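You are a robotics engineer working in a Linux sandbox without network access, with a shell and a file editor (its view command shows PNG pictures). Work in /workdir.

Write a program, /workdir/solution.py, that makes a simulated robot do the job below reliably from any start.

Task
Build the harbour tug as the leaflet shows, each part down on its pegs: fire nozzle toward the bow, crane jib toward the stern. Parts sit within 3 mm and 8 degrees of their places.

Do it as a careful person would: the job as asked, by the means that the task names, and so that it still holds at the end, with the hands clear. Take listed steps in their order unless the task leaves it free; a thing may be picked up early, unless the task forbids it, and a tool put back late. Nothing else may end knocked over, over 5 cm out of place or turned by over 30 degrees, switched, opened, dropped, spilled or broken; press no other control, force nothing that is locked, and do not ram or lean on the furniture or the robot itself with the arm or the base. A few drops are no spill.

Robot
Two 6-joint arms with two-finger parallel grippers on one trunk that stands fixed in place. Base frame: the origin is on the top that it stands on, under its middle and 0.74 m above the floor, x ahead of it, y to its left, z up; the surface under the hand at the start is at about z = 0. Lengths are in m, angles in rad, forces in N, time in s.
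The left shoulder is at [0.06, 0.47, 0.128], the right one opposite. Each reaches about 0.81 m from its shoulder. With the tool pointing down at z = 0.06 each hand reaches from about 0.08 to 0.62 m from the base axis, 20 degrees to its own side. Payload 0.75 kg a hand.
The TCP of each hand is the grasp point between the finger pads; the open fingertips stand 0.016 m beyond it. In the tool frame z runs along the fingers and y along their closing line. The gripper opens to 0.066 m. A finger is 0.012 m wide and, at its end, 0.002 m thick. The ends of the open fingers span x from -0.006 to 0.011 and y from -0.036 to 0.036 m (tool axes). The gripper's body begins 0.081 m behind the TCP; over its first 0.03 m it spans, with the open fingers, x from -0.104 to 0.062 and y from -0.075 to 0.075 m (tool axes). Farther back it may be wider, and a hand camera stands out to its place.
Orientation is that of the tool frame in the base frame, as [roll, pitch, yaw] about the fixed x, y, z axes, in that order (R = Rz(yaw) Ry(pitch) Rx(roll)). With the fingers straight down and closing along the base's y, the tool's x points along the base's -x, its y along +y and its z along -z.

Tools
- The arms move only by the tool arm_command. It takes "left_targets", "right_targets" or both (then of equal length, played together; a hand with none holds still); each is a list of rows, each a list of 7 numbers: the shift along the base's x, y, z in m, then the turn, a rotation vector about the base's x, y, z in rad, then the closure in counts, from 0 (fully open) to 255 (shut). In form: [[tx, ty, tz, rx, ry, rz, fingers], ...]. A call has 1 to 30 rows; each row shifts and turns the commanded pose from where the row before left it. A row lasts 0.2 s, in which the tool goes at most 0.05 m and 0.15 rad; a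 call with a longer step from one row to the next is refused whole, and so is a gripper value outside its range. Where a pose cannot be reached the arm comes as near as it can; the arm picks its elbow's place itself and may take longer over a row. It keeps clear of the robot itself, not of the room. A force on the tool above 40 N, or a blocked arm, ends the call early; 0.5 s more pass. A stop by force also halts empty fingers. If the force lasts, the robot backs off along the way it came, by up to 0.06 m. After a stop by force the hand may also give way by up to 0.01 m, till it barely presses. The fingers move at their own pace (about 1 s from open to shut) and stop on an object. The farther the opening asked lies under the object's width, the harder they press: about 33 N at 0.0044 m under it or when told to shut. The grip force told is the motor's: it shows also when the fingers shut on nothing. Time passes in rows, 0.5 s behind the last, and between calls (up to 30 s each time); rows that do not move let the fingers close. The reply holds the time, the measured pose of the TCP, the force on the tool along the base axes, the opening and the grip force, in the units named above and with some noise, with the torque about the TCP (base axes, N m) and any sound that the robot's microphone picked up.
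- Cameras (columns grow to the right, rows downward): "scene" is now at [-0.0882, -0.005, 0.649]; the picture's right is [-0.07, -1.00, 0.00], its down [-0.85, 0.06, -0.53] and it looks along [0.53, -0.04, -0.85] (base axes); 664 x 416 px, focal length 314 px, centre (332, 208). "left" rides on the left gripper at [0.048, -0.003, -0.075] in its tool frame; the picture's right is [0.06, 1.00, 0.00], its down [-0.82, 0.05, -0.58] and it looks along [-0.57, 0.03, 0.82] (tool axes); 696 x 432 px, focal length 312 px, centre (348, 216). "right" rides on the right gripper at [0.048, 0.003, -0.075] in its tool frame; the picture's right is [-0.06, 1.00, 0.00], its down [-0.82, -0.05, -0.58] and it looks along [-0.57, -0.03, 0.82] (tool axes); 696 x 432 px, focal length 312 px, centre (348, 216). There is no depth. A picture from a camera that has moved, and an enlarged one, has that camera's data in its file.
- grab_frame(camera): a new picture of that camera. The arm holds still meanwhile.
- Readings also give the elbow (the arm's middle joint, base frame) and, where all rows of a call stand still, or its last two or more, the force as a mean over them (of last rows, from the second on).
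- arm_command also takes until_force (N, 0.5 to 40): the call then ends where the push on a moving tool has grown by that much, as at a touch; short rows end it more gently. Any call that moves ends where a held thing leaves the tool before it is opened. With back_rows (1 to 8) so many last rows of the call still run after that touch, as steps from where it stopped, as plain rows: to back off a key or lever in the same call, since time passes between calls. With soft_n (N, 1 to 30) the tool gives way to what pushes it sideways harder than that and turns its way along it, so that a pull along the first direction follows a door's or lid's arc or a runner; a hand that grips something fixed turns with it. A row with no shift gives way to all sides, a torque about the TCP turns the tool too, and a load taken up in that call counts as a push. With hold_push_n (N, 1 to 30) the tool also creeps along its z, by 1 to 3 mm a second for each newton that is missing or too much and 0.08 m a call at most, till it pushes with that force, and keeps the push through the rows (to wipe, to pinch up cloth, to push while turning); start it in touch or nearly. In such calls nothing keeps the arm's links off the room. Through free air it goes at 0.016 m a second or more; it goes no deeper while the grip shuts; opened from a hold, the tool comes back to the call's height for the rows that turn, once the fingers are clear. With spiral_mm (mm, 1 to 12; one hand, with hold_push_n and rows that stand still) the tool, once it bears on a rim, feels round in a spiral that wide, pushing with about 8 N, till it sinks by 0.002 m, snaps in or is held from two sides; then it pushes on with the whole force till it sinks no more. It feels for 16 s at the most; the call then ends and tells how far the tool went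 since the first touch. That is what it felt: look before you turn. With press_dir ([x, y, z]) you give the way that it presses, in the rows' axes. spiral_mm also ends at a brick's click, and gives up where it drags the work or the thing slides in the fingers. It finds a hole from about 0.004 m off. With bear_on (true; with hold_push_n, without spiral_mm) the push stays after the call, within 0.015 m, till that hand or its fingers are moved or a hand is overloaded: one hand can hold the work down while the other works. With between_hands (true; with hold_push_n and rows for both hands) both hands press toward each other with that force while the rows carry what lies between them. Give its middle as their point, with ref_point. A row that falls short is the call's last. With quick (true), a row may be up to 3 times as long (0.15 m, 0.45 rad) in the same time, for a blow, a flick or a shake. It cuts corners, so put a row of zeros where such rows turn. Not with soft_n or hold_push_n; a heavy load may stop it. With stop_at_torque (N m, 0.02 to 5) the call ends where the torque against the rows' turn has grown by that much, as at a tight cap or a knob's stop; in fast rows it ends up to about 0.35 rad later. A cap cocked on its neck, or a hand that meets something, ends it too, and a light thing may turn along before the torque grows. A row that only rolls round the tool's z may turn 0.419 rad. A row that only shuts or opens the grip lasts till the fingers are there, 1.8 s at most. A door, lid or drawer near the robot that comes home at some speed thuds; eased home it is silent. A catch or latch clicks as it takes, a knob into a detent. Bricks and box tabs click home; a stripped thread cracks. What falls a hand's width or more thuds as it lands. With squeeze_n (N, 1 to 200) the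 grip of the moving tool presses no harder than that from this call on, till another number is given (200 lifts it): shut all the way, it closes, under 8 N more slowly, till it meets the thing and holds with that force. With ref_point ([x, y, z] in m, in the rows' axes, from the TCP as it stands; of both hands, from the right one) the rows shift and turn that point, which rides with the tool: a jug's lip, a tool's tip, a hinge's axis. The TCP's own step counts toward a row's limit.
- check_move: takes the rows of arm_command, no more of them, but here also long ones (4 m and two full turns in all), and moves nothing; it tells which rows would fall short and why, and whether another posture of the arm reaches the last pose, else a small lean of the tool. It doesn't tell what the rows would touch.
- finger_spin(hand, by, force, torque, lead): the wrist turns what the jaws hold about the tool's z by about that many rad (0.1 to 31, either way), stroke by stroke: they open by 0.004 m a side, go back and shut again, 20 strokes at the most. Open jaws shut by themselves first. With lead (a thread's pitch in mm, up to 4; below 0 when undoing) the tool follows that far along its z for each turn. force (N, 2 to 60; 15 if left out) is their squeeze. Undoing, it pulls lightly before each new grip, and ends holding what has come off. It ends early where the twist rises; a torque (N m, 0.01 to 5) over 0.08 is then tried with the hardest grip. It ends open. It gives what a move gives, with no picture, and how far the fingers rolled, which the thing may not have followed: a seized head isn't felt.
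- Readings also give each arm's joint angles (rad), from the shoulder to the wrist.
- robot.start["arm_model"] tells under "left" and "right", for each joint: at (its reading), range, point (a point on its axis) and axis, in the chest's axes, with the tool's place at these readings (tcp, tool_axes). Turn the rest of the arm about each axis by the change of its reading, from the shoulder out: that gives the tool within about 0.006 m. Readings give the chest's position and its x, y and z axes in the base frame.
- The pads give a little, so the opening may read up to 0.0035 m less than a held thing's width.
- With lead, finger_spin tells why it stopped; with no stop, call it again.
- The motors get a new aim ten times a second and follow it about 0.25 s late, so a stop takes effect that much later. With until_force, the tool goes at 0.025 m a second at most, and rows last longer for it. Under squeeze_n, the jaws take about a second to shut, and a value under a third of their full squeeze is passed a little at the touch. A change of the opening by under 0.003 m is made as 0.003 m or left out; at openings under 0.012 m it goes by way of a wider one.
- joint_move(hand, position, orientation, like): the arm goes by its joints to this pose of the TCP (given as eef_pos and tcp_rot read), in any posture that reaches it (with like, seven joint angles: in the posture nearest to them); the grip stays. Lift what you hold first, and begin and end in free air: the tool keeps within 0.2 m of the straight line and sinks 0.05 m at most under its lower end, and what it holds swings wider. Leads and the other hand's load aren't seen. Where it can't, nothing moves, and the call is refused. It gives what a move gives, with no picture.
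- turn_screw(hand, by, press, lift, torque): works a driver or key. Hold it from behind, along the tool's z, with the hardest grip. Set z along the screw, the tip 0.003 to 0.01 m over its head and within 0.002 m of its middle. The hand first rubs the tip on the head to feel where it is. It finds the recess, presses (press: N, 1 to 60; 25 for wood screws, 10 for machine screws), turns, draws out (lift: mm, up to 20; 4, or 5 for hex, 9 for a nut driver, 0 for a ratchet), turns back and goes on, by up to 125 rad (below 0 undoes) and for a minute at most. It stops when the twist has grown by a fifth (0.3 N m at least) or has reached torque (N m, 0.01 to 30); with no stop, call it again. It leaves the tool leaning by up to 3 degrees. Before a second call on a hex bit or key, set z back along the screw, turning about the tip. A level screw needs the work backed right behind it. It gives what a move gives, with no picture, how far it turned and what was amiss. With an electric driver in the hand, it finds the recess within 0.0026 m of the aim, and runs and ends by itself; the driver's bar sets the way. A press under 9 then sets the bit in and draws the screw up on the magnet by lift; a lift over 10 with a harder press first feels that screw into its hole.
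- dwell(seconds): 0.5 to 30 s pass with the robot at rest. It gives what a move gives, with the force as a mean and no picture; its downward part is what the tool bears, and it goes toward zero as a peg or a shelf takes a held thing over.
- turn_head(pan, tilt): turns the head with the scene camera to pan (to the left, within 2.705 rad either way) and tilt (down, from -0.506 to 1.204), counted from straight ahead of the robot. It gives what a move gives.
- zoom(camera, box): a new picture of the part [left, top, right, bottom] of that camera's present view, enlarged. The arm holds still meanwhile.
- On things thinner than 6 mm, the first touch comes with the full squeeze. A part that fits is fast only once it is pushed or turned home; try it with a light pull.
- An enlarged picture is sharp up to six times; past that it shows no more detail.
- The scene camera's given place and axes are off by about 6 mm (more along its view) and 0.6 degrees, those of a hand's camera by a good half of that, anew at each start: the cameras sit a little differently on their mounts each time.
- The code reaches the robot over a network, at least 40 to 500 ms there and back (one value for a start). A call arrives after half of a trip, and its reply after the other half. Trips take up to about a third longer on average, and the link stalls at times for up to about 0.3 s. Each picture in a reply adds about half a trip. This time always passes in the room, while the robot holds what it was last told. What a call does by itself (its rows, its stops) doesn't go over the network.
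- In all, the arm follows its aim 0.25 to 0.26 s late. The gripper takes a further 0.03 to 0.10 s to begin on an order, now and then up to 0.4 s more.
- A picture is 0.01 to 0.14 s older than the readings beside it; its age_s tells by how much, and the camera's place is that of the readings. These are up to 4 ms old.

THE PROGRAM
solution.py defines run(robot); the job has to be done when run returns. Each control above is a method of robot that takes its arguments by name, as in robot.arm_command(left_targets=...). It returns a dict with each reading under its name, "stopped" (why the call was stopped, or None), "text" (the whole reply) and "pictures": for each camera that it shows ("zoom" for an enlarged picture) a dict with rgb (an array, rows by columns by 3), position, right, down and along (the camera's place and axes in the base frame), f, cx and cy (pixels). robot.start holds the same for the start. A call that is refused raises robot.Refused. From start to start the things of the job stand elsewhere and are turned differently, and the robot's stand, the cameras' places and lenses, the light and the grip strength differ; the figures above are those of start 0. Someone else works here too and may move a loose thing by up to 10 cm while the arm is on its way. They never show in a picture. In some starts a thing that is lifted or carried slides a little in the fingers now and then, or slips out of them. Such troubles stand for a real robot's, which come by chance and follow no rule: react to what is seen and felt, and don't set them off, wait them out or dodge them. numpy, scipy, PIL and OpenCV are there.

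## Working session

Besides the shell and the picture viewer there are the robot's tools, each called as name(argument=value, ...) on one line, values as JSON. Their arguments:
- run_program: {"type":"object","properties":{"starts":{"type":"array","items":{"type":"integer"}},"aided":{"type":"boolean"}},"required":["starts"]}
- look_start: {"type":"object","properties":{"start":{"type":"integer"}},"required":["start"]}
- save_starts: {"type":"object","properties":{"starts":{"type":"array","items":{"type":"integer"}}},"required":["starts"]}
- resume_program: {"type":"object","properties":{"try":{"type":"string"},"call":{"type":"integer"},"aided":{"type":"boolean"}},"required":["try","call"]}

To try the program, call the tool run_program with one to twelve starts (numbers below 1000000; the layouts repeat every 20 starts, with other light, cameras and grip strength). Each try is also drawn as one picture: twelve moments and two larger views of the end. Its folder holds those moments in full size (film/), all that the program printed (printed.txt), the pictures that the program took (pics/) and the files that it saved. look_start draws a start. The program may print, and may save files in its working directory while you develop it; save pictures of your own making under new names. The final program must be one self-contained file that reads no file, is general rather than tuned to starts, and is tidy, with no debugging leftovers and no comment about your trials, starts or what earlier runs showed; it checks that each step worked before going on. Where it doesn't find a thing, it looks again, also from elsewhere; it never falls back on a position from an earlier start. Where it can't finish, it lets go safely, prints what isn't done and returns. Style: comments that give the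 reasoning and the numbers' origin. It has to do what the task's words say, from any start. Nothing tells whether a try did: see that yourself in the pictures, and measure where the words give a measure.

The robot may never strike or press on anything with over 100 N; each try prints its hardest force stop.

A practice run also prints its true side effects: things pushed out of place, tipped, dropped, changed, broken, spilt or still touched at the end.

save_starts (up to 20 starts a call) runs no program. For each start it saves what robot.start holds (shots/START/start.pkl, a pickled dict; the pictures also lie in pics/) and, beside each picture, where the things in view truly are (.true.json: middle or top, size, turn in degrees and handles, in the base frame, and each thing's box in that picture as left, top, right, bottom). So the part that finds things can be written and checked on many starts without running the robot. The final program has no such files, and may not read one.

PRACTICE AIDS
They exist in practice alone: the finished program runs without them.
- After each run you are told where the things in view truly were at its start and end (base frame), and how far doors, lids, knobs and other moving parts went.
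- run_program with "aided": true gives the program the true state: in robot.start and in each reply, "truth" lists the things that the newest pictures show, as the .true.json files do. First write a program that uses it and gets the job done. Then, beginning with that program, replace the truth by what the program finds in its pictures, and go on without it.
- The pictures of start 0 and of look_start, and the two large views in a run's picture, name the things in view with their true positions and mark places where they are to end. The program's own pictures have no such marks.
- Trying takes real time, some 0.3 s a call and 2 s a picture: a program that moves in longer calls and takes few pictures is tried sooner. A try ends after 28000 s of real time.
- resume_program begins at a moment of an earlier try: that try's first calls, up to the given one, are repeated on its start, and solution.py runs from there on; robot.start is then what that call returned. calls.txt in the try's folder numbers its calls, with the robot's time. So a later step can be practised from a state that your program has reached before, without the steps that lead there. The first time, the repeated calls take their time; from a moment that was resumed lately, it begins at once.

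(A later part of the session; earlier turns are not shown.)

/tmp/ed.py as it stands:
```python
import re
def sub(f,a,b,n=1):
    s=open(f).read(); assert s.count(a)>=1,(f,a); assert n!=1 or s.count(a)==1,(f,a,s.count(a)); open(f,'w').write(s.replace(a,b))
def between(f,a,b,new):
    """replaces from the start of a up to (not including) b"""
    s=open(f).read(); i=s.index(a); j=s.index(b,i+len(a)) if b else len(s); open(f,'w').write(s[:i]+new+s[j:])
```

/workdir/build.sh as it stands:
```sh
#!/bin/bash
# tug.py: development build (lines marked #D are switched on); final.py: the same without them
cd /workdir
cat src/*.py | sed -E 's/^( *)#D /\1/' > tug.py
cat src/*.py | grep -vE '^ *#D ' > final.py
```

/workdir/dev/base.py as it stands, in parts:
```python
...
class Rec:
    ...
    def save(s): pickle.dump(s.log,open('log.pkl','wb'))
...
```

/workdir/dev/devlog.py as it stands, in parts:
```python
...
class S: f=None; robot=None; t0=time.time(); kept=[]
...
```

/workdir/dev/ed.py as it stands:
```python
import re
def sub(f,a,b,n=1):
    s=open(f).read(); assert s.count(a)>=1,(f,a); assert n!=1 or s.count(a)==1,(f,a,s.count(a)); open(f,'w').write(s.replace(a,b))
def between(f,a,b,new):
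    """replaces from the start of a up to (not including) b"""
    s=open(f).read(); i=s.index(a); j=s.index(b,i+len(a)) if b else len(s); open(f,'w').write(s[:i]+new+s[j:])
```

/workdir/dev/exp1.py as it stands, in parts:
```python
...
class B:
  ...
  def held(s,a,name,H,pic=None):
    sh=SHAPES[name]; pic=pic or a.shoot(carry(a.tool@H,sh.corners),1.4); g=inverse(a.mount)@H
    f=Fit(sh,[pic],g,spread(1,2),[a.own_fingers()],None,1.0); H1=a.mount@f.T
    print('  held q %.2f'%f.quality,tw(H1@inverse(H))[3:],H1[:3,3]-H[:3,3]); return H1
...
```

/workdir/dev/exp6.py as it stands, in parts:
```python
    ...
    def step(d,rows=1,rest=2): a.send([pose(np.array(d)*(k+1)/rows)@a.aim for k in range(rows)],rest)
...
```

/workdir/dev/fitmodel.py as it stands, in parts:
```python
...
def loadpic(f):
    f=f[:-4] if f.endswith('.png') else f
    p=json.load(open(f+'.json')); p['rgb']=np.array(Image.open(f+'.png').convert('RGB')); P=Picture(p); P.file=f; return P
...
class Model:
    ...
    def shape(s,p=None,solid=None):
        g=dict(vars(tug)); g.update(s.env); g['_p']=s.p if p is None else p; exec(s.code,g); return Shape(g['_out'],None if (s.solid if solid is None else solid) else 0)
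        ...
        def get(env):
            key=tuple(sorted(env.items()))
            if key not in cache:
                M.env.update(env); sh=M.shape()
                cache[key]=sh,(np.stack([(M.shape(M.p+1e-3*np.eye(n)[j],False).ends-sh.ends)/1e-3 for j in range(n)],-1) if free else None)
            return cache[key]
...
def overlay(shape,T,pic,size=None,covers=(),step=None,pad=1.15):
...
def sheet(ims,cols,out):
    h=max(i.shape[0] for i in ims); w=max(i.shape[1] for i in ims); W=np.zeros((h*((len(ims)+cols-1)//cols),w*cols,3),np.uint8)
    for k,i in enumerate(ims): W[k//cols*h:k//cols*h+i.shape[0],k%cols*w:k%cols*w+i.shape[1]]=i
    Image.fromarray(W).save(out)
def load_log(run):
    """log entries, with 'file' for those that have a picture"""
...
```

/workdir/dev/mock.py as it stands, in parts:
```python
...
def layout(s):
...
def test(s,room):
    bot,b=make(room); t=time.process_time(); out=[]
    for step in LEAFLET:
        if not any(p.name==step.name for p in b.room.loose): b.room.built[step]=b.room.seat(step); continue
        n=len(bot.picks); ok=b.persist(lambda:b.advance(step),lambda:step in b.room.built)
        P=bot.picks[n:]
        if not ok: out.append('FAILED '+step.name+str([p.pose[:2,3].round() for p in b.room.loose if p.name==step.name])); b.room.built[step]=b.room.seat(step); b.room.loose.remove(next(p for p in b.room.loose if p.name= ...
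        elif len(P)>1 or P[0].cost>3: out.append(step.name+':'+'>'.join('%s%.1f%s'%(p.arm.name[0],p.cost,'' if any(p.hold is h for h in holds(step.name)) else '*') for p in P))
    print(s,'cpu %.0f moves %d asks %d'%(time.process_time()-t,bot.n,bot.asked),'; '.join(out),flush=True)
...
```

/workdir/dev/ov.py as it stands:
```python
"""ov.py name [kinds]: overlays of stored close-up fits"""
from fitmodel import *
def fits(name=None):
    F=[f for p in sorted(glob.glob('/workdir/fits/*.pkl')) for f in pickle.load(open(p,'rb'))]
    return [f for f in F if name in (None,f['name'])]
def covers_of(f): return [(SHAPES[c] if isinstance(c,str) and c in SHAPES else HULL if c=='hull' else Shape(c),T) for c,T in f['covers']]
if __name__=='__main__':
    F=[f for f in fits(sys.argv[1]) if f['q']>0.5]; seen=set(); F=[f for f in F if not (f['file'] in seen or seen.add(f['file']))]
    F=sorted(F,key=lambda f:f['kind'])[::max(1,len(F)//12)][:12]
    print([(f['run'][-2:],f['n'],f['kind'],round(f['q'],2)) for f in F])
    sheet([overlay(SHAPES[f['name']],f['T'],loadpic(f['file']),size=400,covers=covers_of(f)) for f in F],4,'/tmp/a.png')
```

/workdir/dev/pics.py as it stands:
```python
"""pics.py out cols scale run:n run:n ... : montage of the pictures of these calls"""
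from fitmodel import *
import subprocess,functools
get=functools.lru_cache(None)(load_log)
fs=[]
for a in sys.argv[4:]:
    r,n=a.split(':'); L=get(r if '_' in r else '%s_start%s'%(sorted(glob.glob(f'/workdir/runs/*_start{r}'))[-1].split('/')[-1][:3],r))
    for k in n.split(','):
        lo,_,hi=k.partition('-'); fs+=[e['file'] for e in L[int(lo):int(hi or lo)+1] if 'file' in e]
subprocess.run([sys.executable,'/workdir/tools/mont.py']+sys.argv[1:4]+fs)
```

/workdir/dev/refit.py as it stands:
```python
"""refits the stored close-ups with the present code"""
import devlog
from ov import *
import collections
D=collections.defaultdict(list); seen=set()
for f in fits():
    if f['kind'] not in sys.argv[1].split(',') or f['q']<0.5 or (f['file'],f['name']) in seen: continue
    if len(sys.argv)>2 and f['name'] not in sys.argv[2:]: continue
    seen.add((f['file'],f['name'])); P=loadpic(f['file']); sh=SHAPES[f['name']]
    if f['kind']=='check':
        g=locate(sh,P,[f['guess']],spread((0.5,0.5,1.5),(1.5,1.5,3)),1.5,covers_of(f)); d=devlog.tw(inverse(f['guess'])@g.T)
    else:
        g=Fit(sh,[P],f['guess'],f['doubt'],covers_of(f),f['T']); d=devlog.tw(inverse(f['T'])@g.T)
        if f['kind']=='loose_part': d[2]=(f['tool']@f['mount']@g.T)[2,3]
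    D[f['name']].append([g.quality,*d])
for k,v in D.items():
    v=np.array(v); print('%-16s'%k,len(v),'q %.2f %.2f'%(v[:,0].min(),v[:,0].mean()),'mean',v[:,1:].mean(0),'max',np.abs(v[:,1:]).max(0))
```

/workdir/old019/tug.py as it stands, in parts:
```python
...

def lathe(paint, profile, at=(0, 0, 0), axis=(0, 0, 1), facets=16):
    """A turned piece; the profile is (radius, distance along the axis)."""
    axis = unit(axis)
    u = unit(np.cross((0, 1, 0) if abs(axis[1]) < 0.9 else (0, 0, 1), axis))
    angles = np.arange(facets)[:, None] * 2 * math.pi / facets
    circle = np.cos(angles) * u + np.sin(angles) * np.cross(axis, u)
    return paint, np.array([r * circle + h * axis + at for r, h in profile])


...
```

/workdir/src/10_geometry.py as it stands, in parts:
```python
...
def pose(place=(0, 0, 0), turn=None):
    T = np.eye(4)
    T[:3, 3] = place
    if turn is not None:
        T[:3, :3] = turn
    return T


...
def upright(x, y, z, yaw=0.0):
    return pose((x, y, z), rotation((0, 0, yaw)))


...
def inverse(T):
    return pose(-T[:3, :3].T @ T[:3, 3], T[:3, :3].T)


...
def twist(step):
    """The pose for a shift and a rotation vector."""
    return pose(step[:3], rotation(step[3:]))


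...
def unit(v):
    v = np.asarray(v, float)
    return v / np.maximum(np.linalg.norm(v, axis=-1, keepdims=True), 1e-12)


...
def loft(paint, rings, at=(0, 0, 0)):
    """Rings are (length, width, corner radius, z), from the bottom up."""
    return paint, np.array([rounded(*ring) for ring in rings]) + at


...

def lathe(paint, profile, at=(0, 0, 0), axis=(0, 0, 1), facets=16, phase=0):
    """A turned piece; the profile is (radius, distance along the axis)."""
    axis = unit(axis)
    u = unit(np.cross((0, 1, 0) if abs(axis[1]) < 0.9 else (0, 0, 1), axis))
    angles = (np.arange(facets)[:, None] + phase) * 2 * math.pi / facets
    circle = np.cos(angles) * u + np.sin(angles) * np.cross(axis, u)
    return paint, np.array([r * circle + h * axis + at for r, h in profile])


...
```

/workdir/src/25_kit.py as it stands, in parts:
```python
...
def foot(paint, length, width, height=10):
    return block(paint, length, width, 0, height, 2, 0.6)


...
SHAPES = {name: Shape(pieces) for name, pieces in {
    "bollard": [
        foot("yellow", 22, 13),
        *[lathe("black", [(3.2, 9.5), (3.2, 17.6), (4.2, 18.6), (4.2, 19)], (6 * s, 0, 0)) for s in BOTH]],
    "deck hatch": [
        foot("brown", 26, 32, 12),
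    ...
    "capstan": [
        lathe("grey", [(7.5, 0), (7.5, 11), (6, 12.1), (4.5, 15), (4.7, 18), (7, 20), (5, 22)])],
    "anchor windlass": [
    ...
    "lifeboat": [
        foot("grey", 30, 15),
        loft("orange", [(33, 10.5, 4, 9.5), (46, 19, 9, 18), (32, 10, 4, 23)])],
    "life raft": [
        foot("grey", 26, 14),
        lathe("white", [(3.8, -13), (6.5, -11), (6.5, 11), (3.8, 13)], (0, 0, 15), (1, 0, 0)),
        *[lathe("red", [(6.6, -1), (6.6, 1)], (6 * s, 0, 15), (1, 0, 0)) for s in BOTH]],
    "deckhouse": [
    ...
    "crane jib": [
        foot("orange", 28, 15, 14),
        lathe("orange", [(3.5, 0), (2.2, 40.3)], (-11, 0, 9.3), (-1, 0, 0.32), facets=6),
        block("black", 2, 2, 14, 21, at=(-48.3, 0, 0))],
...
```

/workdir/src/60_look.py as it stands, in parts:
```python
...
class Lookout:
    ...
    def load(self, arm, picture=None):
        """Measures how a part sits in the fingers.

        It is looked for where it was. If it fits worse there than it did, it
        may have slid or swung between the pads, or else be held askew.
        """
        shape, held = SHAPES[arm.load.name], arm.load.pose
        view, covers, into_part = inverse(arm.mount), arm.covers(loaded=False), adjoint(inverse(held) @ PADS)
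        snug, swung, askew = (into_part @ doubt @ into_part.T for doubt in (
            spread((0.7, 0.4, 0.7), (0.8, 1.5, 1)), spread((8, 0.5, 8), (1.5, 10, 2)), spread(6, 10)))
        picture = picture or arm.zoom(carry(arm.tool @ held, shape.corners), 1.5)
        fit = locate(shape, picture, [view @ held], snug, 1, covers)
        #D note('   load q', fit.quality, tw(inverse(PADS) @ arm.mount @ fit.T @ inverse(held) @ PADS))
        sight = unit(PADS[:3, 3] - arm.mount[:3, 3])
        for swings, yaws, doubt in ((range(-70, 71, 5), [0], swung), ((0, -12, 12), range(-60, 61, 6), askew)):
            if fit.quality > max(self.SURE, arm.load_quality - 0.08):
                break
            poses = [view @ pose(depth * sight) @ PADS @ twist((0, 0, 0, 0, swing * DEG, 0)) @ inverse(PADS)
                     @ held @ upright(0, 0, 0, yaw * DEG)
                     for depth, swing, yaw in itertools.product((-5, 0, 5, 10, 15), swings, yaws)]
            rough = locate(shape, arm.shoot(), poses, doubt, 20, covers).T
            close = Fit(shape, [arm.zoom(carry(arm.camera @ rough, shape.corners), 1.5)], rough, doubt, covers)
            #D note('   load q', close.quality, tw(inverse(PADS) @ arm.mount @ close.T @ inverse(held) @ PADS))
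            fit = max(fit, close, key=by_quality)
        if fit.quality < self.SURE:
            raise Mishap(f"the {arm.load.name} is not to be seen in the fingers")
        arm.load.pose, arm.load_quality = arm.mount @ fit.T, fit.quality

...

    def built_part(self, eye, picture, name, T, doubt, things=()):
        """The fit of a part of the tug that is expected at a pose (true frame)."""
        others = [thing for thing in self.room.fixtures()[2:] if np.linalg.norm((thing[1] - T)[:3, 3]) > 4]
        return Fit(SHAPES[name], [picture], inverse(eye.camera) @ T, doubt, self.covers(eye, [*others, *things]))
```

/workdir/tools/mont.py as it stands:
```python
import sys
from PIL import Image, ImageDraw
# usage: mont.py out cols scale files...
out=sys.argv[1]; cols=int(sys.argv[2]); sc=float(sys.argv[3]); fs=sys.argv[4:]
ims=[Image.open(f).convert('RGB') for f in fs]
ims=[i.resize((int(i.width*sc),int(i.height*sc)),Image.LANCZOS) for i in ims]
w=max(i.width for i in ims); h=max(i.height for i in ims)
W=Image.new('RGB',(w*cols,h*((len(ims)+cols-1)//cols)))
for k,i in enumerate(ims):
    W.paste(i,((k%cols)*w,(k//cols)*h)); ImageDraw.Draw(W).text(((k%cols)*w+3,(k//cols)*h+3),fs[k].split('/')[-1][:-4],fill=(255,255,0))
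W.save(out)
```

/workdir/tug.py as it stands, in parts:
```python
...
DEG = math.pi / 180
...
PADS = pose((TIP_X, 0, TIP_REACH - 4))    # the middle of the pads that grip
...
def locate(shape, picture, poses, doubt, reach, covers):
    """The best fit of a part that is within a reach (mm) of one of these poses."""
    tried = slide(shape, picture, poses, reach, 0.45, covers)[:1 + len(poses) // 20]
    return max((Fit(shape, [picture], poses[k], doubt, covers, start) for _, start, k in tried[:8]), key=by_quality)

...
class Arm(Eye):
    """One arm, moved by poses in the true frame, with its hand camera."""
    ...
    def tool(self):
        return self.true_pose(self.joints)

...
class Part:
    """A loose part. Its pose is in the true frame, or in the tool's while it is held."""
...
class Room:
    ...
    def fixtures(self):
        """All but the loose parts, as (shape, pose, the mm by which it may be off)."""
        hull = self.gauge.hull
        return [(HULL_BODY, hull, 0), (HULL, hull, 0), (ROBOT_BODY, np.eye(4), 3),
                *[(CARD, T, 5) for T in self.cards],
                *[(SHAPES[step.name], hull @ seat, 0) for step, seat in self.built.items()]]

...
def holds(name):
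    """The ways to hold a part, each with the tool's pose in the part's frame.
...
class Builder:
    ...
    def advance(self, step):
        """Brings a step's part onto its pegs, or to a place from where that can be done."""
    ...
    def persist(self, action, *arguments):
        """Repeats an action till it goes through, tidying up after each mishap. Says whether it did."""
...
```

View /tmp/a.png

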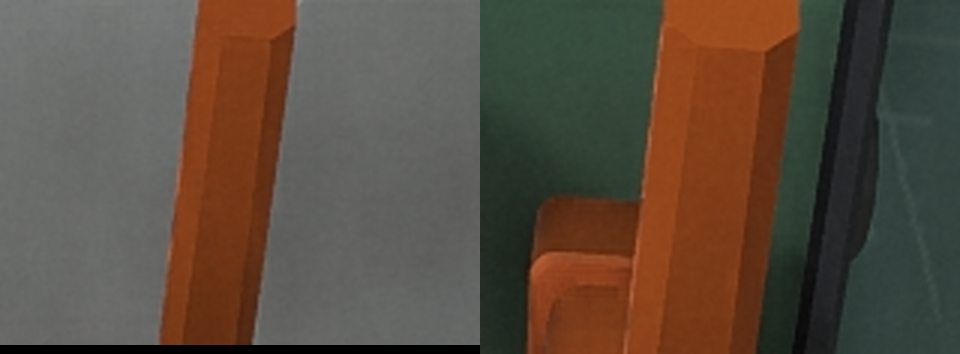

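```bash
cd /workdir; cat > /tmp/e4.py <<'E'
from ed import *
f='src/10_geometry.py'
sub(f,', facets=16, phase=0):',', facets=16):')
sub(f,'(np.arange(facets)[:, None] + phase) *','np.arange(facets)[:, None] *')
f='src/25_kit.py'
sub(f,'''        foot("orange", 28, 15, 14),
        lathe("orange", [(3.5, 0), (2.2, 40.3)], (-11, 0, 9.3), (-1, 0, 0.32), facets=6),''','''        foot("orange", 28.1, 15.1, 14),
        lathe("orange", [(3.05, 0), (2.1, 40.6)], (-11, 0, 10.5), (-1, 0, 0.29)),''')
sub(f,'''lathe("grey", [(7.5, 0), (7.5, 11), (6, 12.1), (4.5, 15), (4.7, 18), (7, 20), (5, 22)])]''','''lathe("grey", [(7.55, 0), (7.55, 11), (6, 12.1), (4.5, 15), (4.7, 18), (7.05, 19.9), (5, 21.9)], facets=24)]''')
sub(f,'''        foot("grey", 30, 15),
        loft("orange", [(33, 10.5, 4, 9.5), (46, 19, 9, 18), (32, 10, 4, 23)])],''','''        foot("grey", 30, 16),
        loft("orange", [(32.3, 12, 4, 9.5), (46.3, 19.1, 9.2, 18.1), (32, 10, 4, 23.2)])],''')
sub(f,'''[(3.2, 9.5), (3.2, 17.6), (4.2, 18.6), (4.2, 19)]''','''[(3.2, 9.5), (3.2, 18.2), (4.2, 18.8), (4.2, 19.1)]''')
sub(f,'''[(3.8, -13), (6.5, -11), (6.5, 11), (3.8, 13)], (0, 0, 15)''','''[(3.9, -13), (6.55, -11), (6.55, 11), (3.9, 13)], (0, 0, 15.1)''')
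sub(f,'''[(6.6, -1), (6.6, 1)], (6 * s, 0, 15)''','''[(6.65, -1), (6.65, 1)], (6 * s, 0, 15.1)''')
f='src/60_look.py'
between(f,'    def built_part(',None,'''    def built_part(self, eye, picture, name, T, doubt, things=()):
        """The fit of a part of the tug that is expected at a pose (true frame)."""
        others = [thing for thing in self.room.fixtures()[2:] if np.linalg.norm((thing[1] - T)[:3, 3]) > 4]
        return locate(SHAPES[name], picture, [inverse(eye.camera) @ T], doubt, 1.5, self.covers(eye, [*others, *things]))
''')
E
./py /tmp/e4.py; ./build.sh; ./py dev/refit.py check capstan "crane jib" lifeboat "life raft" bollard
cat > dev/inhand.py <<'E'
"""the in-hand search on stored pictures"""
from ov import *
import devlog,time
class A:
    def __init__(s,f,wide): s.f=f; s.mount=f['mount']; s.tool=f['tool']; s.camera=s.tool@s.mount; s.gap=f['gap']; s.load=Part(f['name'],f['held']); s.load_quality=f['was']; s.w=wide
    def zoom(s,*a): return loadpic(s.f['file'])
    def shoot(s): return loadpic(s.w or s.f['file'])
    covers=Arm.covers
devlog.S.f=sys.stdout; ims=[]; F=fits()
for a in sys.argv[1:]:
    r,n=a.split(':'); f=[f for f in F if f['run'].endswith(r) and f['n']==int(n) and f['kind']=='load'][0]
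    L=load_log(f['run']); w=L[int(n)-1].get('file'); w=w if w and 'zoom' not in w else None
    arm=A(f,w); arm.load_quality=0.75; print(a,f['name'],'gap',f['gap'],'wide' if w else ''); t=time.process_time()
    try: Lookout(type('R',(),{'gauge':0}),None).load(arm)
    except Mishap as m: print(m)
    print('  cpu %.1f'%(time.process_time()-t))
    ims.append(overlay(SHAPES[f['name']],inverse(arm.mount)@arm.load.pose,loadpic(w or f['file']),size=330,covers=arm.covers(False),pad=1.4))
sheet(ims,5,'/tmp/a.png')
E
grep "load q" runs/019_start42/notes.txt | awk '$1>1200' | awk '{print $1}' | uniq | head -8 | tr '\n' ' '; ./py dev/inhand.py 41:254 41:360 41:370 41:805 41:831 42:722 44:587 44:592 40:697 46:588 42:1377 42:1385 2>&1 | cut -c1-120
```

```text
bollard          16 q 0.74 0.79 mean [-0.05 -0.01  0.25  0.02 -0.04  0.04] max [0.4  0.33 0.66 0.36 0.31 0.41]
capstan          8 q 0.71 0.72 mean [ 0.05  0.18 -0.05 -0.02  0.05 -0.21] max [0.43 0.32 0.11 0.17 0.22 0.58]
lifeboat         7 q 0.72 0.78 mean [-0.12 -0.12 -0.06 -0.14 -0.06 -0.04] max [0.4  0.31 0.25 0.3  0.27 0.15]
life raft        14 q 0.73 0.77 mean [-0.07  0.11  0.11  0.34 -0.03  0.12] max [0.39 0.43 0.37 0.63 0.25 0.46]
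crane jib        7 q 0.72 0.77 mean [0.05 0.08 0.31 0.11 0.16 0.04] max [0.55 0.75 0.88 0.47 1.58 0.47]
1214 1221 1225 1254 1262 1266 1300 1307 41:254 towing winch gap 42.8 wide
   0    load q 0.41 [ 0.71  1.37 -1.02  1.49 -2.23  0.74]
   0    load q 0.71 [-1.49  0.    5.87 -0.73 -3.7   0.02]
  cpu 0.6
41:360 crane post gap 18.9 wide
   0    load q 0.53 [ 1.58 -0.08  2.01 -0.42  5.15  0.68]
   0    load q 0.68 [ 1.09  0.02  4.38 -0.69  2.63  0.58]
  cpu 0.4
41:370 crane post gap 18.9 wide
   0    load q 0.47 [-0.75 -0.01  1.79 -0.3   4.17  0.29]
   0    load q 0.67 [ 0.16  0.05  4.14 -0.85 14.85 -0.07]
  cpu 0.4
41:805 mast gap 17.2 
   0    load q 0.28 [-1.12  1.36 -1.06  1.69  3.56 -0.  ]
   0    load q 0.39 [-9.72  1.26  8.69  5.64 13.9   8.07]
   0    load q 0.71 [-7.28  0.18  3.99 16.9   2.89 26.13]
  cpu 1.3
41:831 mast gap 17.2 
   0    load q 0.25 [-1.21 -1.61 -1.06  0.46  3.67  0.17]
   0    load q 0.30 [-9.14  0.98 14.84  4.02 34.43  2.26]
   0    load q 0.72 [-7.33  0.23  4.12 16.78  3.2  25.75]
  cpu 1.2
42:722 lifeboat gap 17.6 
   0    load q 0.49 [-0.04  0.17 -1.16 -0.37  3.73  0.43]
   0    load q 0.71 [ 0.53  0.17 -0.74 -0.5   9.75  0.61]
  cpu 0.4
44:587 lifeboat gap 17.9 
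   0    load q 0.07 [-0.69  0.31 -0.59  0.1   0.2  -0.06]
   0    load q 0.11 [ -4.23  -2.26  15.54  -0.48 -19.23  -2.2 ]
   0    load q 0.82 [  7.05  -0.95   5.2   17.19 -20.78 -40.04]
  cpu 1.0
44:592 lifeboat gap 17.9 
   0    load q 0.32 [ 0.82 -0.01  0.18 -0.41 -2.24  0.85]
   0    load q 0.75 [  2.65   0.49  -4.51   2.07 -39.34  -1.09]
  cpu 0.4
40:697 deckhouse gap 51.3 
   0    load q 0.53 [-0.45  0.07  0.69 -0.12 -0.15 -0.31]
   0    load q 0.69 [-4.24  0.09 -0.39 -0.19 -0.4  -0.3 ]
  cpu 0.7
46:588 deckhouse gap 51.1 wide
   0    load q 0.40 [-0.35  1.86 -1.59 -3.84  0.05 -2.17]
   0    load q 0.76 [-2.64  0.02  4.61 -0.03 -0.46 -0.09]
  cpu 0.7
42:1377 mast gap 17.3 
   0    load q 0.72 [ 0.19  0.03  0.42 -0.1  -0.15  0.07]
  cpu 0.1
42:1385 mast gap 10.8 
   0    load q 0.27 [-1.2  -0.28 -0.47 -1.15 -1.37 -0.97]
   0    load q 0.35 [ 26.13   0.75 -52.53  -1.83  73.74   1.9 ]
   0    load q 0.26 [-10.86  -5.15  11.72  -5.37  -4.97  22.06]
the mast is not to be seen in the fingers
  cpu 1.2
```

```bash
cd /workdir; awk '$1>=1195 && $1<=1400' runs/019_start42/notes.txt | cut -c1-150 | grep -v "other\|route\|tug" | head -70; ./py dev/pics.py /tmp/b.png 4 0.58 42:1214-1225,1377-1400;  ./py -c "
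from PIL import Image
a,b=Image.open('/tmp/a.png'),Image.open('/tmp/b.png'); c=Image.new('RGB',(max(a.width,b.width),a.height+b.height)); c.paste(a,(0,0)); c.paste(b,(0,a.height)); c.save('/tmp/a.png')"
```

```text
1200 CHECK wheelhouse q 0.69 [0.15 0.46 0.29 0.22 0.15 0.06]
1207 PICK fire nozzle right cost 0.14 direct True width 14 lean 0.00 at [364.54 -64.24  -0.73  -0.25   0.05 -44.13] q [ 0.94  0.86  1.1  -0.07  1.18  
1209    part fire nozzle q 0.69 [ 0.12  0.25  1.46  0.06 -0.07 -0.74] z 0.74
1211    pick miss [ 1.18 -0.11  1.03]
1212    grip gap 13.30 of 14 [-0.85  0.68 -1.33 -0.03 -0.2   0.34]
1214    load q 0.78 [-0.24 -0.09 -0.28 -0.2   0.08  0.14]
1221    load q 0.74 [ 0.03 -0.    0.06 -0.05 -0.   -0.14]
1221    support q 0.63 260.00 [-0.11 -0.01 -0.1   0.02 -0.12  0.07]
1221    aim moved [ 0.4  -0.52 -0.27  0.13 -0.04  0.1 ] q [ 1.09  0.38  1.54 -0.06  1.21  2.62]
1222    stage 20 [-0.73  0.26 -0.75  0.04 -0.24 -0.03]
1223    stage 12 [ 0.71 -0.69 -1.37 -0.1   0.15 -0.05]
1224    pushed 2 [-0.64  0.13 -0.29  0.11  0.02  0.07]
1225    load q 0.75 [-0.04  0.02  0.01  0.14 -0.38  0.04]
1225    seen [-0.54  0.14 -0.3  -0.03 -0.36  0.03]
1231 CHECK fire nozzle q 0.71 [-0.41  0.24  0.19  0.11 -0.33  0.15]
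1247 PICK smoke stack right cost 0.17 direct True width 15 lean 0.00 at [ 372.98 -454.8     1.22   -0.14    0.18   58.93] q [ 0.08  0.3   1.98 -0.07  
1249    part smoke stack q 0.72 [-0.35  0.03 -0.15 -0.15  0.01 -0.03] z 1.07
1251    pick miss [-0.07 -0.74  0.89]
1252    grip gap 13.70 of 15 [ 0.86  0.16  0.4  -0.08  0.23  0.1 ]
1254    load q 0.74 [-0.01 -0.03  0.02 -0.12 -0.38  0.14]
1262    load q 0.73 [-0.1   0.03  0.05 -0.02  0.04 -0.19]
1262    support q 0.68 449.00 [ 0.01  0.09 -0.02  0.07 -0.06  0.12]
1262    aim moved [ 0.92  0.09 -0.68  0.14 -0.13  0.1 ] q [ 1.16  0.7   1.03 -0.06  1.39  2.7 ]
1263    stage 20 [-0.27  0.55 -0.99 -0.08  0.12  0.29]
1264    stage 12 [ 0.1   1.59  1.02  0.22 -0.18  0.23]
1265    pushed 2 [-0.26  0.35 -0.4   0.05  0.18 -0.46]
1266    load q 0.76 [ 0.01 -0.04 -0.04  0.07 -0.07  0.12]
1266    seen [-0.25  0.3  -0.36 -0.02  0.1  -0.58]
1272 CHECK smoke stack q 0.73 [-0.24  0.2  -0.02  0.19  0.08 -0.17]
1293 PICK smoke stack left cost 0.41 direct True width 20 lean 0.00 at [106.67 115.58  -0.6    0.04  -0.03  44.7 ] q [-1.45  0.4   1.84 -0.02  0.87  2
1295    part smoke stack q 0.76 [-0.15  0.12  0.93 -0.09  0.11  0.76] z 0.33
1297    pick miss [ 0.72 -1.3   1.06]
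1298    grip gap 18.70 of 20 [ 1.25  0.17 -1.04 -0.37  0.21  0.18]
1300    load q 0.78 [ 0.27  0.05 -0.06  0.38 -0.37 -0.14]
1307    load q 0.74 [ 0.01 -0.01  0.11 -0.02  0.05  0.02]
1307    support q 0.67 250.00 [-0.13  0.09 -0.09  0.    0.04 -0.04]
1307    aim moved [-0.72  0.65 -0.28 -0.11 -0.18 -0.08] q [-1.24  0.78  0.88 -0.01  1.43  1.85]
1308    stage 20 [-0.13 -0.16  0.97 -0.05  0.16 -0.1 ]
1309    stage 12 [-0.31 -0.59 -1.02 -0.12  0.16  0.27]
1310    pushed 2 [ 0.04  0.03  0.2  -0.29  0.03  0.13]
1311    load q 0.75 [ 0.04 -0.   -0.09  0.02 -0.1   0.01]
1311    seen [ 0.04  0.01  0.3  -0.19  0.02  0.12]
1317 CHECK smoke stack q 0.72 [-0.13 -0.03  0.22  0.16  0.1   0.11]
1339 PICK roof right cost 0.58 direct True width 46 lean 0.00 at [ 232.87 -471.06    0.03    0.08   -0.09    6.15] q [ 0.01 -0.11  2.47 -0.06  0.76 -0
1341    part roof q 0.72 [-2.06  0.72 -0.21 -0.26 -0.19 -0.07] z -0.18
1343    pick miss [0.65 0.29 0.04]
1344    grip gap 45.00 of 46 [-0.48  0.23 -0.33  0.03 -0.29 -0.09]
1346    load q 0.71 [ 0.3  -0.03 -0.06  0.06  0.54  0.06]
1353    load q 0.74 [-0.03 -0.01 -0.14  0.01  0.07  0.03]
1353    support q 0.71 153.15 [-0.38 -0.08 -0.07  0.05  0.24 -0.06]
1353    aim moved [-0.06 -0.11  0.12 -0.03  0.05 -0.01] q [ 1.14  0.48  1.3  -0.07  1.35  2.68]
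1354    stage 20 [ 0.23 -0.03  0.69  0.05  0.03  0.01]
1355    stage 12 [-0.29  0.37  0.11  0.06  0.13 -0.21]
1356    pushed 2 [-0.08  0.26  0.13  0.09  0.19 -0.01]
1357    load q 0.71 [-0.01  0.02  0.01  0.    0.05 -0.02]
1357    seen [-0.07  0.27  0.12  0.09  0.25  0.02]
1363 CHECK roof q 0.64 [-0.69  0.26  0.27 -0.02 -0.13  0.03]
1370 PICK mast left cost 4.36 direct False width 18 lean 0.00 at [369.15 184.35   0.04   0.06   0.02  26.16] q [-0.75  0.58  1.57 -0.01  0.95 -2.83]
1372    part mast q 0.69 [ 0.25  0.33  0.29 -0.13  0.02 -0.05] z 0.33
1374    pick miss [-0.37  0.33 -0.05]
1375    grip gap 17.30 of 18 [-0.05  0.31 -0.32 -0.07  0.34  0.33]
1377    load q 0.72 [ 0.2  -0.01  0.38 -0.05 -0.17  0.09]
1384 SET DOWN mast [120. -30.   0.   0.   0.  30.]
1385    load q 0.27 [-1.16 -0.31 -0.58 -1.24 -1.43 -0.89]
1385    load q 0.48 [  7.82  -2.04  13.16  -1.56 -20.34   1.98]
1385    load q 0.35 [-10.43  -5.75   6.24  -0.68  -0.32   8.42]
1385 MISHAP the mast is not to be seen in the fingers
1391 SET DOWN mast [120. -30.   0.   0.   0.  30.]
1392    load q 0.29 [-1.23 -0.37 -0.49 -0.98 -1.68 -0.99]
1392    load q 0.46 [  7.94  -2.05  12.99  -1.56 -20.33   2.03]
```

View /tmp/a.png

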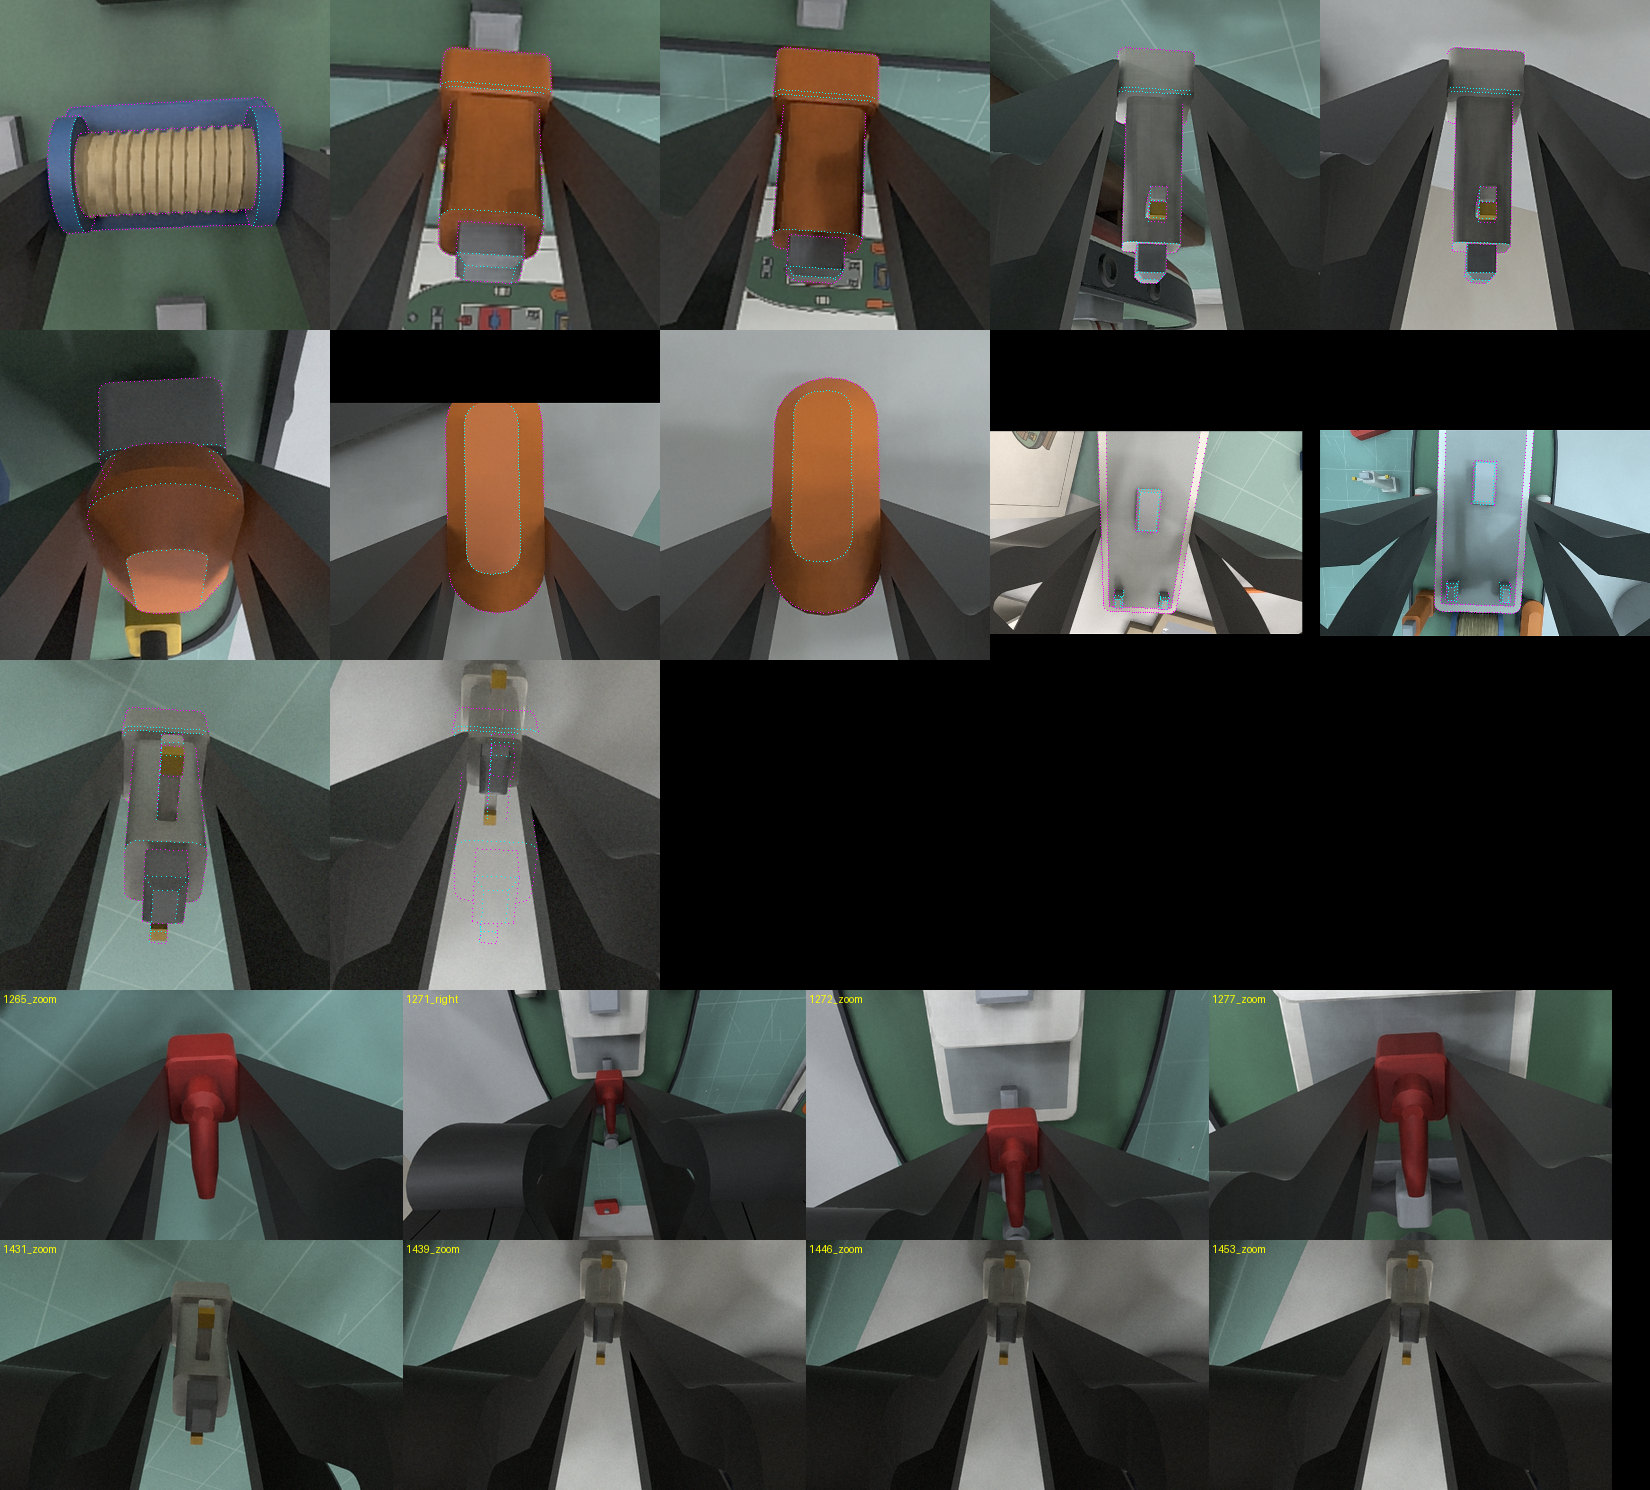

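```bash
cd /workdir; ./py - <<'E'
from fitmodel import *
for run,h,r in (('019_start42','left',range(1375,1386)),('019_start41','left',range(535,540)),('019_start47','left',range(694,699))):
    L=load_log(run)
    for n in r:
        e=L[n]
        if e['name']=='arm_command':
            rows=np.array(e['kw'][h+'_targets']); print(run,n,len(rows),'sum',(rows[:,:3].sum(0)*1000).round(1),e['res'][h+'_eef_pos'],e['res'][h+'_opening'],e['res'][h+'_finger_force'],e['res']['clock'],e['res']['stopped'], [l for l in e['res']['text'].split('\n') if 'sound' in l or 'heard' in l])
E
ls runs/019_start41 runs/019_start41/film | head -40; cat runs/019_start41/printed.txt | tail
```

```text
019_start42 1375 3 sum [0. 0. 0.] [0.3707, 0.18, 0.0203] 0.0173 33.0 1458.6 None []
019_start42 1376 6 sum [ 3.8 -3.4 38.8] [0.3713, 0.1798, 0.0443] 0.0173 33.1 1460.5 None []
019_start42 1381 8 sum [ -5.9   4.3 176. ] [0.3713, 0.1806, 0.2223] 0.0173 32.4 1466.3 None []
019_start42 1382 30 sum [-156.9 -170.3   -9.2] [0.2133, 0.0128, 0.2215] 0.0173 33.1 1473.0 None []
019_start42 1383 15 sum [-98.9 -47.   -0.3] [0.1147, -0.0348, 0.2213] 0.0173 32.6 1476.8 None []
019_start42 1384 7 sum [   0.5   -0.5 -163.7] [0.1144, -0.0351, 0.0607] 0.0108 32.9 1478.9 None []
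019_start41 535 5 sum [ -7.6  15.  -29.8] [0.4008, 0.3077, 0.0459] 0.0617 0.0 863.0 None []
019_start41 536 5 sum [ -7.    9.9 -20.7] [0.3933, 0.3179, 0.024] 0.0617 0.1 864.8 None []
019_start41 537 3 sum [0. 0. 0.] [0.3933, 0.318, 0.0237] 0.0512 32.6 867.0 None []
019_start41 538 6 sum [ 4.8 -4.  39.5] [0.3946, 0.3171, 0.0518] 0.0 17.3 869.5 stopped in row 6 (left hand): the held thing left the tool; the commanded pose is now the measured one []
019_start41 539 3 sum [0. 0. 0.] [0.3947, 0.3171, 0.0518] 0.0 17.2 871.0 None []
019_start47 694 5 sum [  0.2  -1.4 -33.9] [0.3108, 0.3339, 0.0491] 0.0611 0.0 932.2 None []
019_start47 695 5 sum [  1.    1.3 -23.3] [0.3123, 0.3334, 0.0253] 0.0611 0.0 934.0 None []
019_start47 696 3 sum [0. 0. 0.] [0.3123, 0.3336, 0.0252] 0.0512 27.0 935.7 None []
019_start47 697 6 sum [ 4.9 -2.8 33.2] [0.3117, 0.3334, 0.0501] 0.0066 0.1 937.9 stopped in row 6 (left hand): the held thing left the tool; the commanded pose is now the measured one []
019_start47 698 3 sum [0. 0. 0.] [0.3117, 0.3334, 0.0501] 0.0 13.5 939.3 None []
runs/019_start41:
calls.txt
film
film.png
kept.pkl
log.pkl
notes.txt
pics
printed.txt
solution.py
tug_used.txt

runs/019_start41/film:
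00_0s.png
01_57s.png
02_97s.png
03_152s.png
04_244s.png
05_385s.png
06_532s.png
07_731s.png
08_904s.png
09_1114s.png
10_1302s.png
11_1568s.png
Setback: the crane post has shifted too far in the fingers.
Setback: the left arm was stopped: stopped in row 6 (left hand): the held thing left the tool; the commanded pose is now the measured one.
Setback: the mast is not to be seen in the fingers.
Setback: the mast is not to be seen in the fingers.
The tug is built.
calls 1070 real 1505
```

```bash
cd /workdir; cat > /tmp/e5.py <<'E'
from ed import *
f='src/60_look.py'
sub(f,'''        sight = unit(PADS[:3, 3] - arm.mount[:3, 3])
''','''        # The fingers may catch a tall part again, far above their first hold.
        shifts = [depth * unit(PADS[:3, 3] - arm.mount[:3, 3]) for depth in (-5, 0, 5, 10)]
        shifts += [-drop * held[:3, 2] for drop in np.arange(12, shape.high[2] - 5, 6)]
''')
sub(f,'''            poses = [view @ pose(depth * sight) @ PADS @ twist((0, 0, 0, 0, swing * DEG, 0)) @ inverse(PADS)
                     @ held @ upright(0, 0, 0, yaw * DEG)
                     for depth, swing, yaw in itertools.product((-5, 0, 5, 10, 15), swings, yaws)]
''','''            poses = [view @ PADS @ twist((0, 0, 0, 0, swing * DEG, 0)) @ inverse(PADS)
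                     @ pose(shift) @ held @ upright(0, 0, 0, yaw * DEG)
                     for shift, swing, yaw in itertools.product(shifts, swings, yaws)]
''')
f='dev/mock.py'
sub(f,"ok=b.persist(lambda:b.advance(step),lambda:step in b.room.built)","ok=b.persist(b.do,step)")
sub(f,"'' if any(p.hold is h for h in holds(step.name)) else '*'","'*' if p.hold.skew else ''")
E
./py /tmp/e5.py; ./build.sh;  ./py dev/inhand.py 41:254 41:360 41:370 41:805 42:722 44:587 44:592 42:1385 2>&1 | cut -c1-120 | grep -B1 cpu | grep -v "cpu\|--"; (./py dev/mock.py 0 1 2 3 > /tmp/m1.log 2>&1 &); ./py dev/mock.py 4 5 6 7; sleep 15; cat /tmp/m1.log
```

```text
   0    load q 0.71 [-1.49  0.    5.87 -0.73 -3.7   0.02]
   0    load q 0.68 [ 1.09  0.02  4.37 -0.69  2.62  0.6 ]
   0    load q 0.67 [ 0.16  0.05  4.14 -0.85 14.85 -0.08]
   0    load q 0.71 [-7.28  0.18  3.99 16.9   2.89 26.13]
   0    load q 0.71 [ 0.53  0.17 -0.74 -0.5   9.75  0.62]
   0    load q 0.82 [  7.05  -0.95   5.2   17.19 -20.78 -40.04]
   0    load q 0.75 [  2.65   0.49  -4.51   2.06 -39.34  -1.09]
   0    load q 0.67 [-0.09  0.04 35.76  0.09 -0.02 -0.04]
4 cpu 34 moves 465 asks 233 bollard:l6.8*>r0.1; bollard:r3.9; deck hatch:r9.4*>r0.3; lifeboat:r11.3*>r1.8; deckhouse:l5.0>r0.5; crane jib:l4.3>r0.1; radar:l4.3>r0.1
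5 cpu 18 moves 368 asks 272 radar:l3.2
6 cpu 19 moves 372 asks 192 smoke stack:l3.1; radar:r3.4
Setback: the right arm has no way back to its rest.
Setback: the right arm has no way back to its rest.
Setback: the right arm has no way back to its rest.
Setback: the right arm has no way back to its rest.
7 cpu 35 moves 421 asks 319 deck hatch:r4.5>l0.3; smoke stack:r7.5*>l0.3
0 cpu 25 moves 396 asks 382 anchor windlass:l4.4>r0.3
1 cpu 22 moves 404 asks 136 mast:r7.5*>r0.1; radar:l4.4>r0.2
2 cpu 31 moves 432 asks 331 wheelhouse:l8.4*>r0.4; mast:l4.3>r0.1; radar:l4.3>r0.1
3 cpu 19 moves 391 asks 153 radar:l4.3>r0.2
```

```bash
cd /workdir; ./py dev/mock.py 7 -v 2>&1 | grep -B12 -A22 -m1 "no way" | cut -c1-200; ./py -c "
from mock import *
r=layout(7); print(r['wall'],[T[:2,3] for T in r['cards']],[(n,T[:2,3].round()) for n,T in r['loose'] if T[1,3]<-450])"
```

```text
   0    route left grade 0 height 106.01 pull 0
   2 PICK bollard left cost 0.13 direct True width 13 lean 0.00 at [387.99 237.37   0.01  -0.06  -0.01 142.68] q [-0.62  0.55  1.63  0.    0.96  0.03]
   4    pick miss [0. 0. 0.]
   5    grip gap 12.30 of 13 [ 0.  0. -0. -0. -0. -0.]
   6    route left grade 0 height 73.01 pull 0
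  10    aim moved [0. 0. 0. 0. 0. 0.] q [-0.96  0.42  1.57  0.    1.15  0.57]
  11    stage 20 [-0.  0.  0.  0. -0. -0.]
  12    stage 12 [-0.  0.  0.  0. -0.  0.]
  13    pushed 2 [-0. -0.  0.  0. -0.  0.]
  13    seen [-0. -0.  0.  0. -0.  0.]
  17    route left grade 0 height 158.00 pull 0
  20    no way right False [ 276.9  -379.34   66.52 -119.4  -102.59  -32.  ]
  20    route right grade 0 height 100.48 pull 0
  22 PICK bollard right cost 1.31 direct True width 13 lean 30.00 at [ 282.74 -341.37   -0.09   -0.06   -0.     81.33] q [ 0.77  0.41  1.96 -0.33  1.22  2.68]
  24    pick miss [-0. -0.  0.]
  25    grip gap 12.30 of 13 [-0. -0. -0. -0. -0.  0.]
  26    route right grade 1 height 75.26 pull 0
  26    route right grade 0 height 115.26 pull 0
  30    aim moved [-0. -0.  0. -0.  0. -0.] q [ 1.3   0.89  0.89  0.2   0.87 -0.4 ]
  31    stage 20 [-0. -0. -0. -0.  0.  0.]
  32    stage 12 [-0. -0.  0. -0. -0.  0.]
  33    pushed 2 [-0. -0. -0. -0. -0.  0.]
  33    seen [-0. -0. -0. -0. -0.  0.]
  37    route right grade 0 height 106.13 pull 0
  39 PICK deck hatch right cost 4.53 direct False width 26 lean 0.00 at [359.91 -47.29   0.13  -0.05  -0.01  83.44] q [ 0.96  0.88  1.05 -0.    1.21 -2.07]
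  41    pick miss [ 0. -0.  0.]
  42    grip gap 25.30 of 26 [ 0.  0. -0.  0.  0. -0.]
  43    route right grade 0 height 128.00 pull 0
  46 SET DOWN deck hatch [120. -30.   0.   0.   0.  30.]
  48    down at [120. -30.   0.  -0.   0.  30.]
  52    route right grade 0 height 118.00 pull 0
  55    route left grade 0 height 106.00 pull 0
  57 PICK deck hatch left cost 0.26 direct True width 26 lean 0.00 at [120. -30.   0.   0.   0.  30.] q [-1.45  0.82  1.15  0.    1.17  2.73]
  59    pick miss [ 0. -0.  0.]
-580.0 [array([ 492., -210.]), array([488., 230.]), array([484., 795.])] [('towing winch', array([ 321., -461.]))]
```

```bash
cd /workdir; ./py dev/mock.py 7 -v 2>&1 | grep -B16 -A22 -m1 "MISHAP" | cut -c1-200; ./py dev/pics.py /tmp/a.png 2 1 47:$(grep -m1 cards runs/019_start47/notes.txt | awk '{print $1-3"-"$1}'); grep -h cards runs/019_start4*/notes.txt
```

```text
 309    aim moved [0. 0. 0. 0. 0. 0.] q [-1.14  0.67  1.08  0.    1.39 -2.75]
 310    stage 20 [ 0. -0. -0.  0. -0.  0.]
 311    stage 12 [ 0. -0.  0.  0. -0.  0.]
 312    pushed 2 [ 0.  0. -0.  0. -0.  0.]
 312    seen [ 0.  0. -0.  0. -0.  0.]
 316    route left grade 0 height 190.00 pull 0
 319    no way right False [ -17.38 -121.13   73.34 -130.27  -91.44  -34.98]
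 319    route right grade 1 height 400.00 pull 0
 322 PICK smoke stack right cost 7.51 direct False width 21.07 lean 30.00 at [ -4.2  -84.97  -0.23  -0.01  -0.07  -4.89] q [ 1.98  0.38  1.99 -0.8   0.63 -1.5 ]
 324    pick miss [ 0. -0.  0.]
 325    grip gap 20.37 of 21.07 [-0.  0. -0. -0.  0. -0.]
 326    route right grade 1 height 83.36 pull 0
 326    route right grade 0 height 63.36 pull 60
 329 SET DOWN smoke stack [120. -60.   0.   0.   0. 150.]
 331    down at [120. -60.   0.   0.  -0. 150.]
 335    no way right False [ 260. -470.  330.    0.  180.    0.]
 335 MISHAP the right arm has no way back to its rest
Setback: the right arm has no way back to its rest.
 337    no way right False [ 260. -470.  330.    0.  180.    0.]
 337 MISHAP the right arm has no way back to its rest
Setback: the right arm has no way back to its rest.
 339    no way right False [ 260. -470.  330.    0.  180.    0.]
 339 MISHAP the right arm has no way back to its rest
Setback: the right arm has no way back to its rest.
 341    no way right False [ 260. -470.  330.    0.  180.    0.]
 341 MISHAP the right arm has no way back to its rest
Setback: the right arm has no way back to its rest.
 343    route right grade 1 height 400.00 pull 0
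 346    route left grade 0 height 152.00 pull 0
 348 PICK smoke stack left cost 0.29 direct True width 20 lean 0.00 at [120. -60.   0.   0.   0. 150.] q [-1.45  0.92  0.95  0.    1.27 -2.5 ]
 350    pick miss [-0.  0. -0.]
 351    grip gap 19.30 of 20 [ 0.  0.  0. -0. -0. -0.]
 352    route left grade 1 height 79.00 pull 0
 352    route left grade 0 height 170.00 pull 0
 356    aim moved [ 0. -0.  0.  0.  0. -0.] q [-1.19  0.65  1.11  0.    1.38 -1.23]
 357    stage 20 [ 0. -0. -0. -0.  0. -0.]
 358    stage 12 [-0. -0.  0.  0. -0.  0.]
 359    pushed 2 [-0.  0.  0. -0.  0.  0.]
 359    seen [-0.  0.  0. -0.  0.  0.]
  82 cards [(np.float32(0.84), array([492., 205.])), (np.float32(0.74), array([ 480., -280.])), (np.float32(0.59), array([496., 745.])), (np.float32(0.77), array([ 492., -280.])), (np.float32(0.74), array([496., 210.]))] wall -634.00 1.00
  81 cards [(np.float32(0.94), array([544., 185.])), (np.float32(0.91), array([ 544., -260.])), (np.float32(0.62), array([544., 755.])), (np.float32(0.88), array([544., 185.])), (np.float32(0.84), array([ 544., -260.]))] wall -631.00 1.00
  82 cards [(np.float32(0.8), array([496., 190.])), (np.float32(0.8), array([ 496., -270.])), (np.float32(0.6), array([488., 760.])), (np.float32(0.83), array([ 496., -265.])), (np.float32(0.63), array([496., 195.]))] wall -631.00 1.00
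  81 cards [(np.float32(0.86), array([536., 205.])), (np.float32(0.82), array([ 544., -260.])), (np.float32(0.52), array([540., 755.])), (np.float32(0.93), array([ 544., -260.])), (np.float32(0.63), array([536., 210.]))] wall -631.00 1.00
  80 cards [(np.float32(0.89), array([552., 105.])), (np.float32(0.75), array([ 516., -420.])), (np.float32(0.62), array([548., 650.])), (np.float32(0.83), array([ 524., -425.])), (np.float32(0.74), array([552., 100.])), (np.float32(0.35), array([556., 650.]))] wall -733.00 1.00
  83 cards [(np.float32(0.91), array([464., 265.])), (np.float32(0.81), array([ 496., -245.])), (np.float32(0.66), array([496., 760.])), (np.float32(0.81), array([ 496., -245.])), (np.float32(0.64), array([464., 265.]))] wall -631.00 1.00
  81 cards [(np.float32(0.85), array([ 480., -370.])), (np.float32(0.82), array([488.,  90.])), (np.float32(0.71), array([492., 650.])), (np.float32(0.9), array([ 484., -370.])), (np.float32(0.81), array([488.,  90.])), (np.float32(0.34), array([488., 645.]))] wall -736.00 1.00
  80 cards [(np.float32(0.85), array([488., 230.])), (np.float32(0.84), array([ 492., -215.])), (np.float32(0.54), array([484., 795.])), (np.float32(0.92), array([ 492., -210.])), (np.float32(0.77), array([492., 235.]))] wall -580.00 1.00
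```

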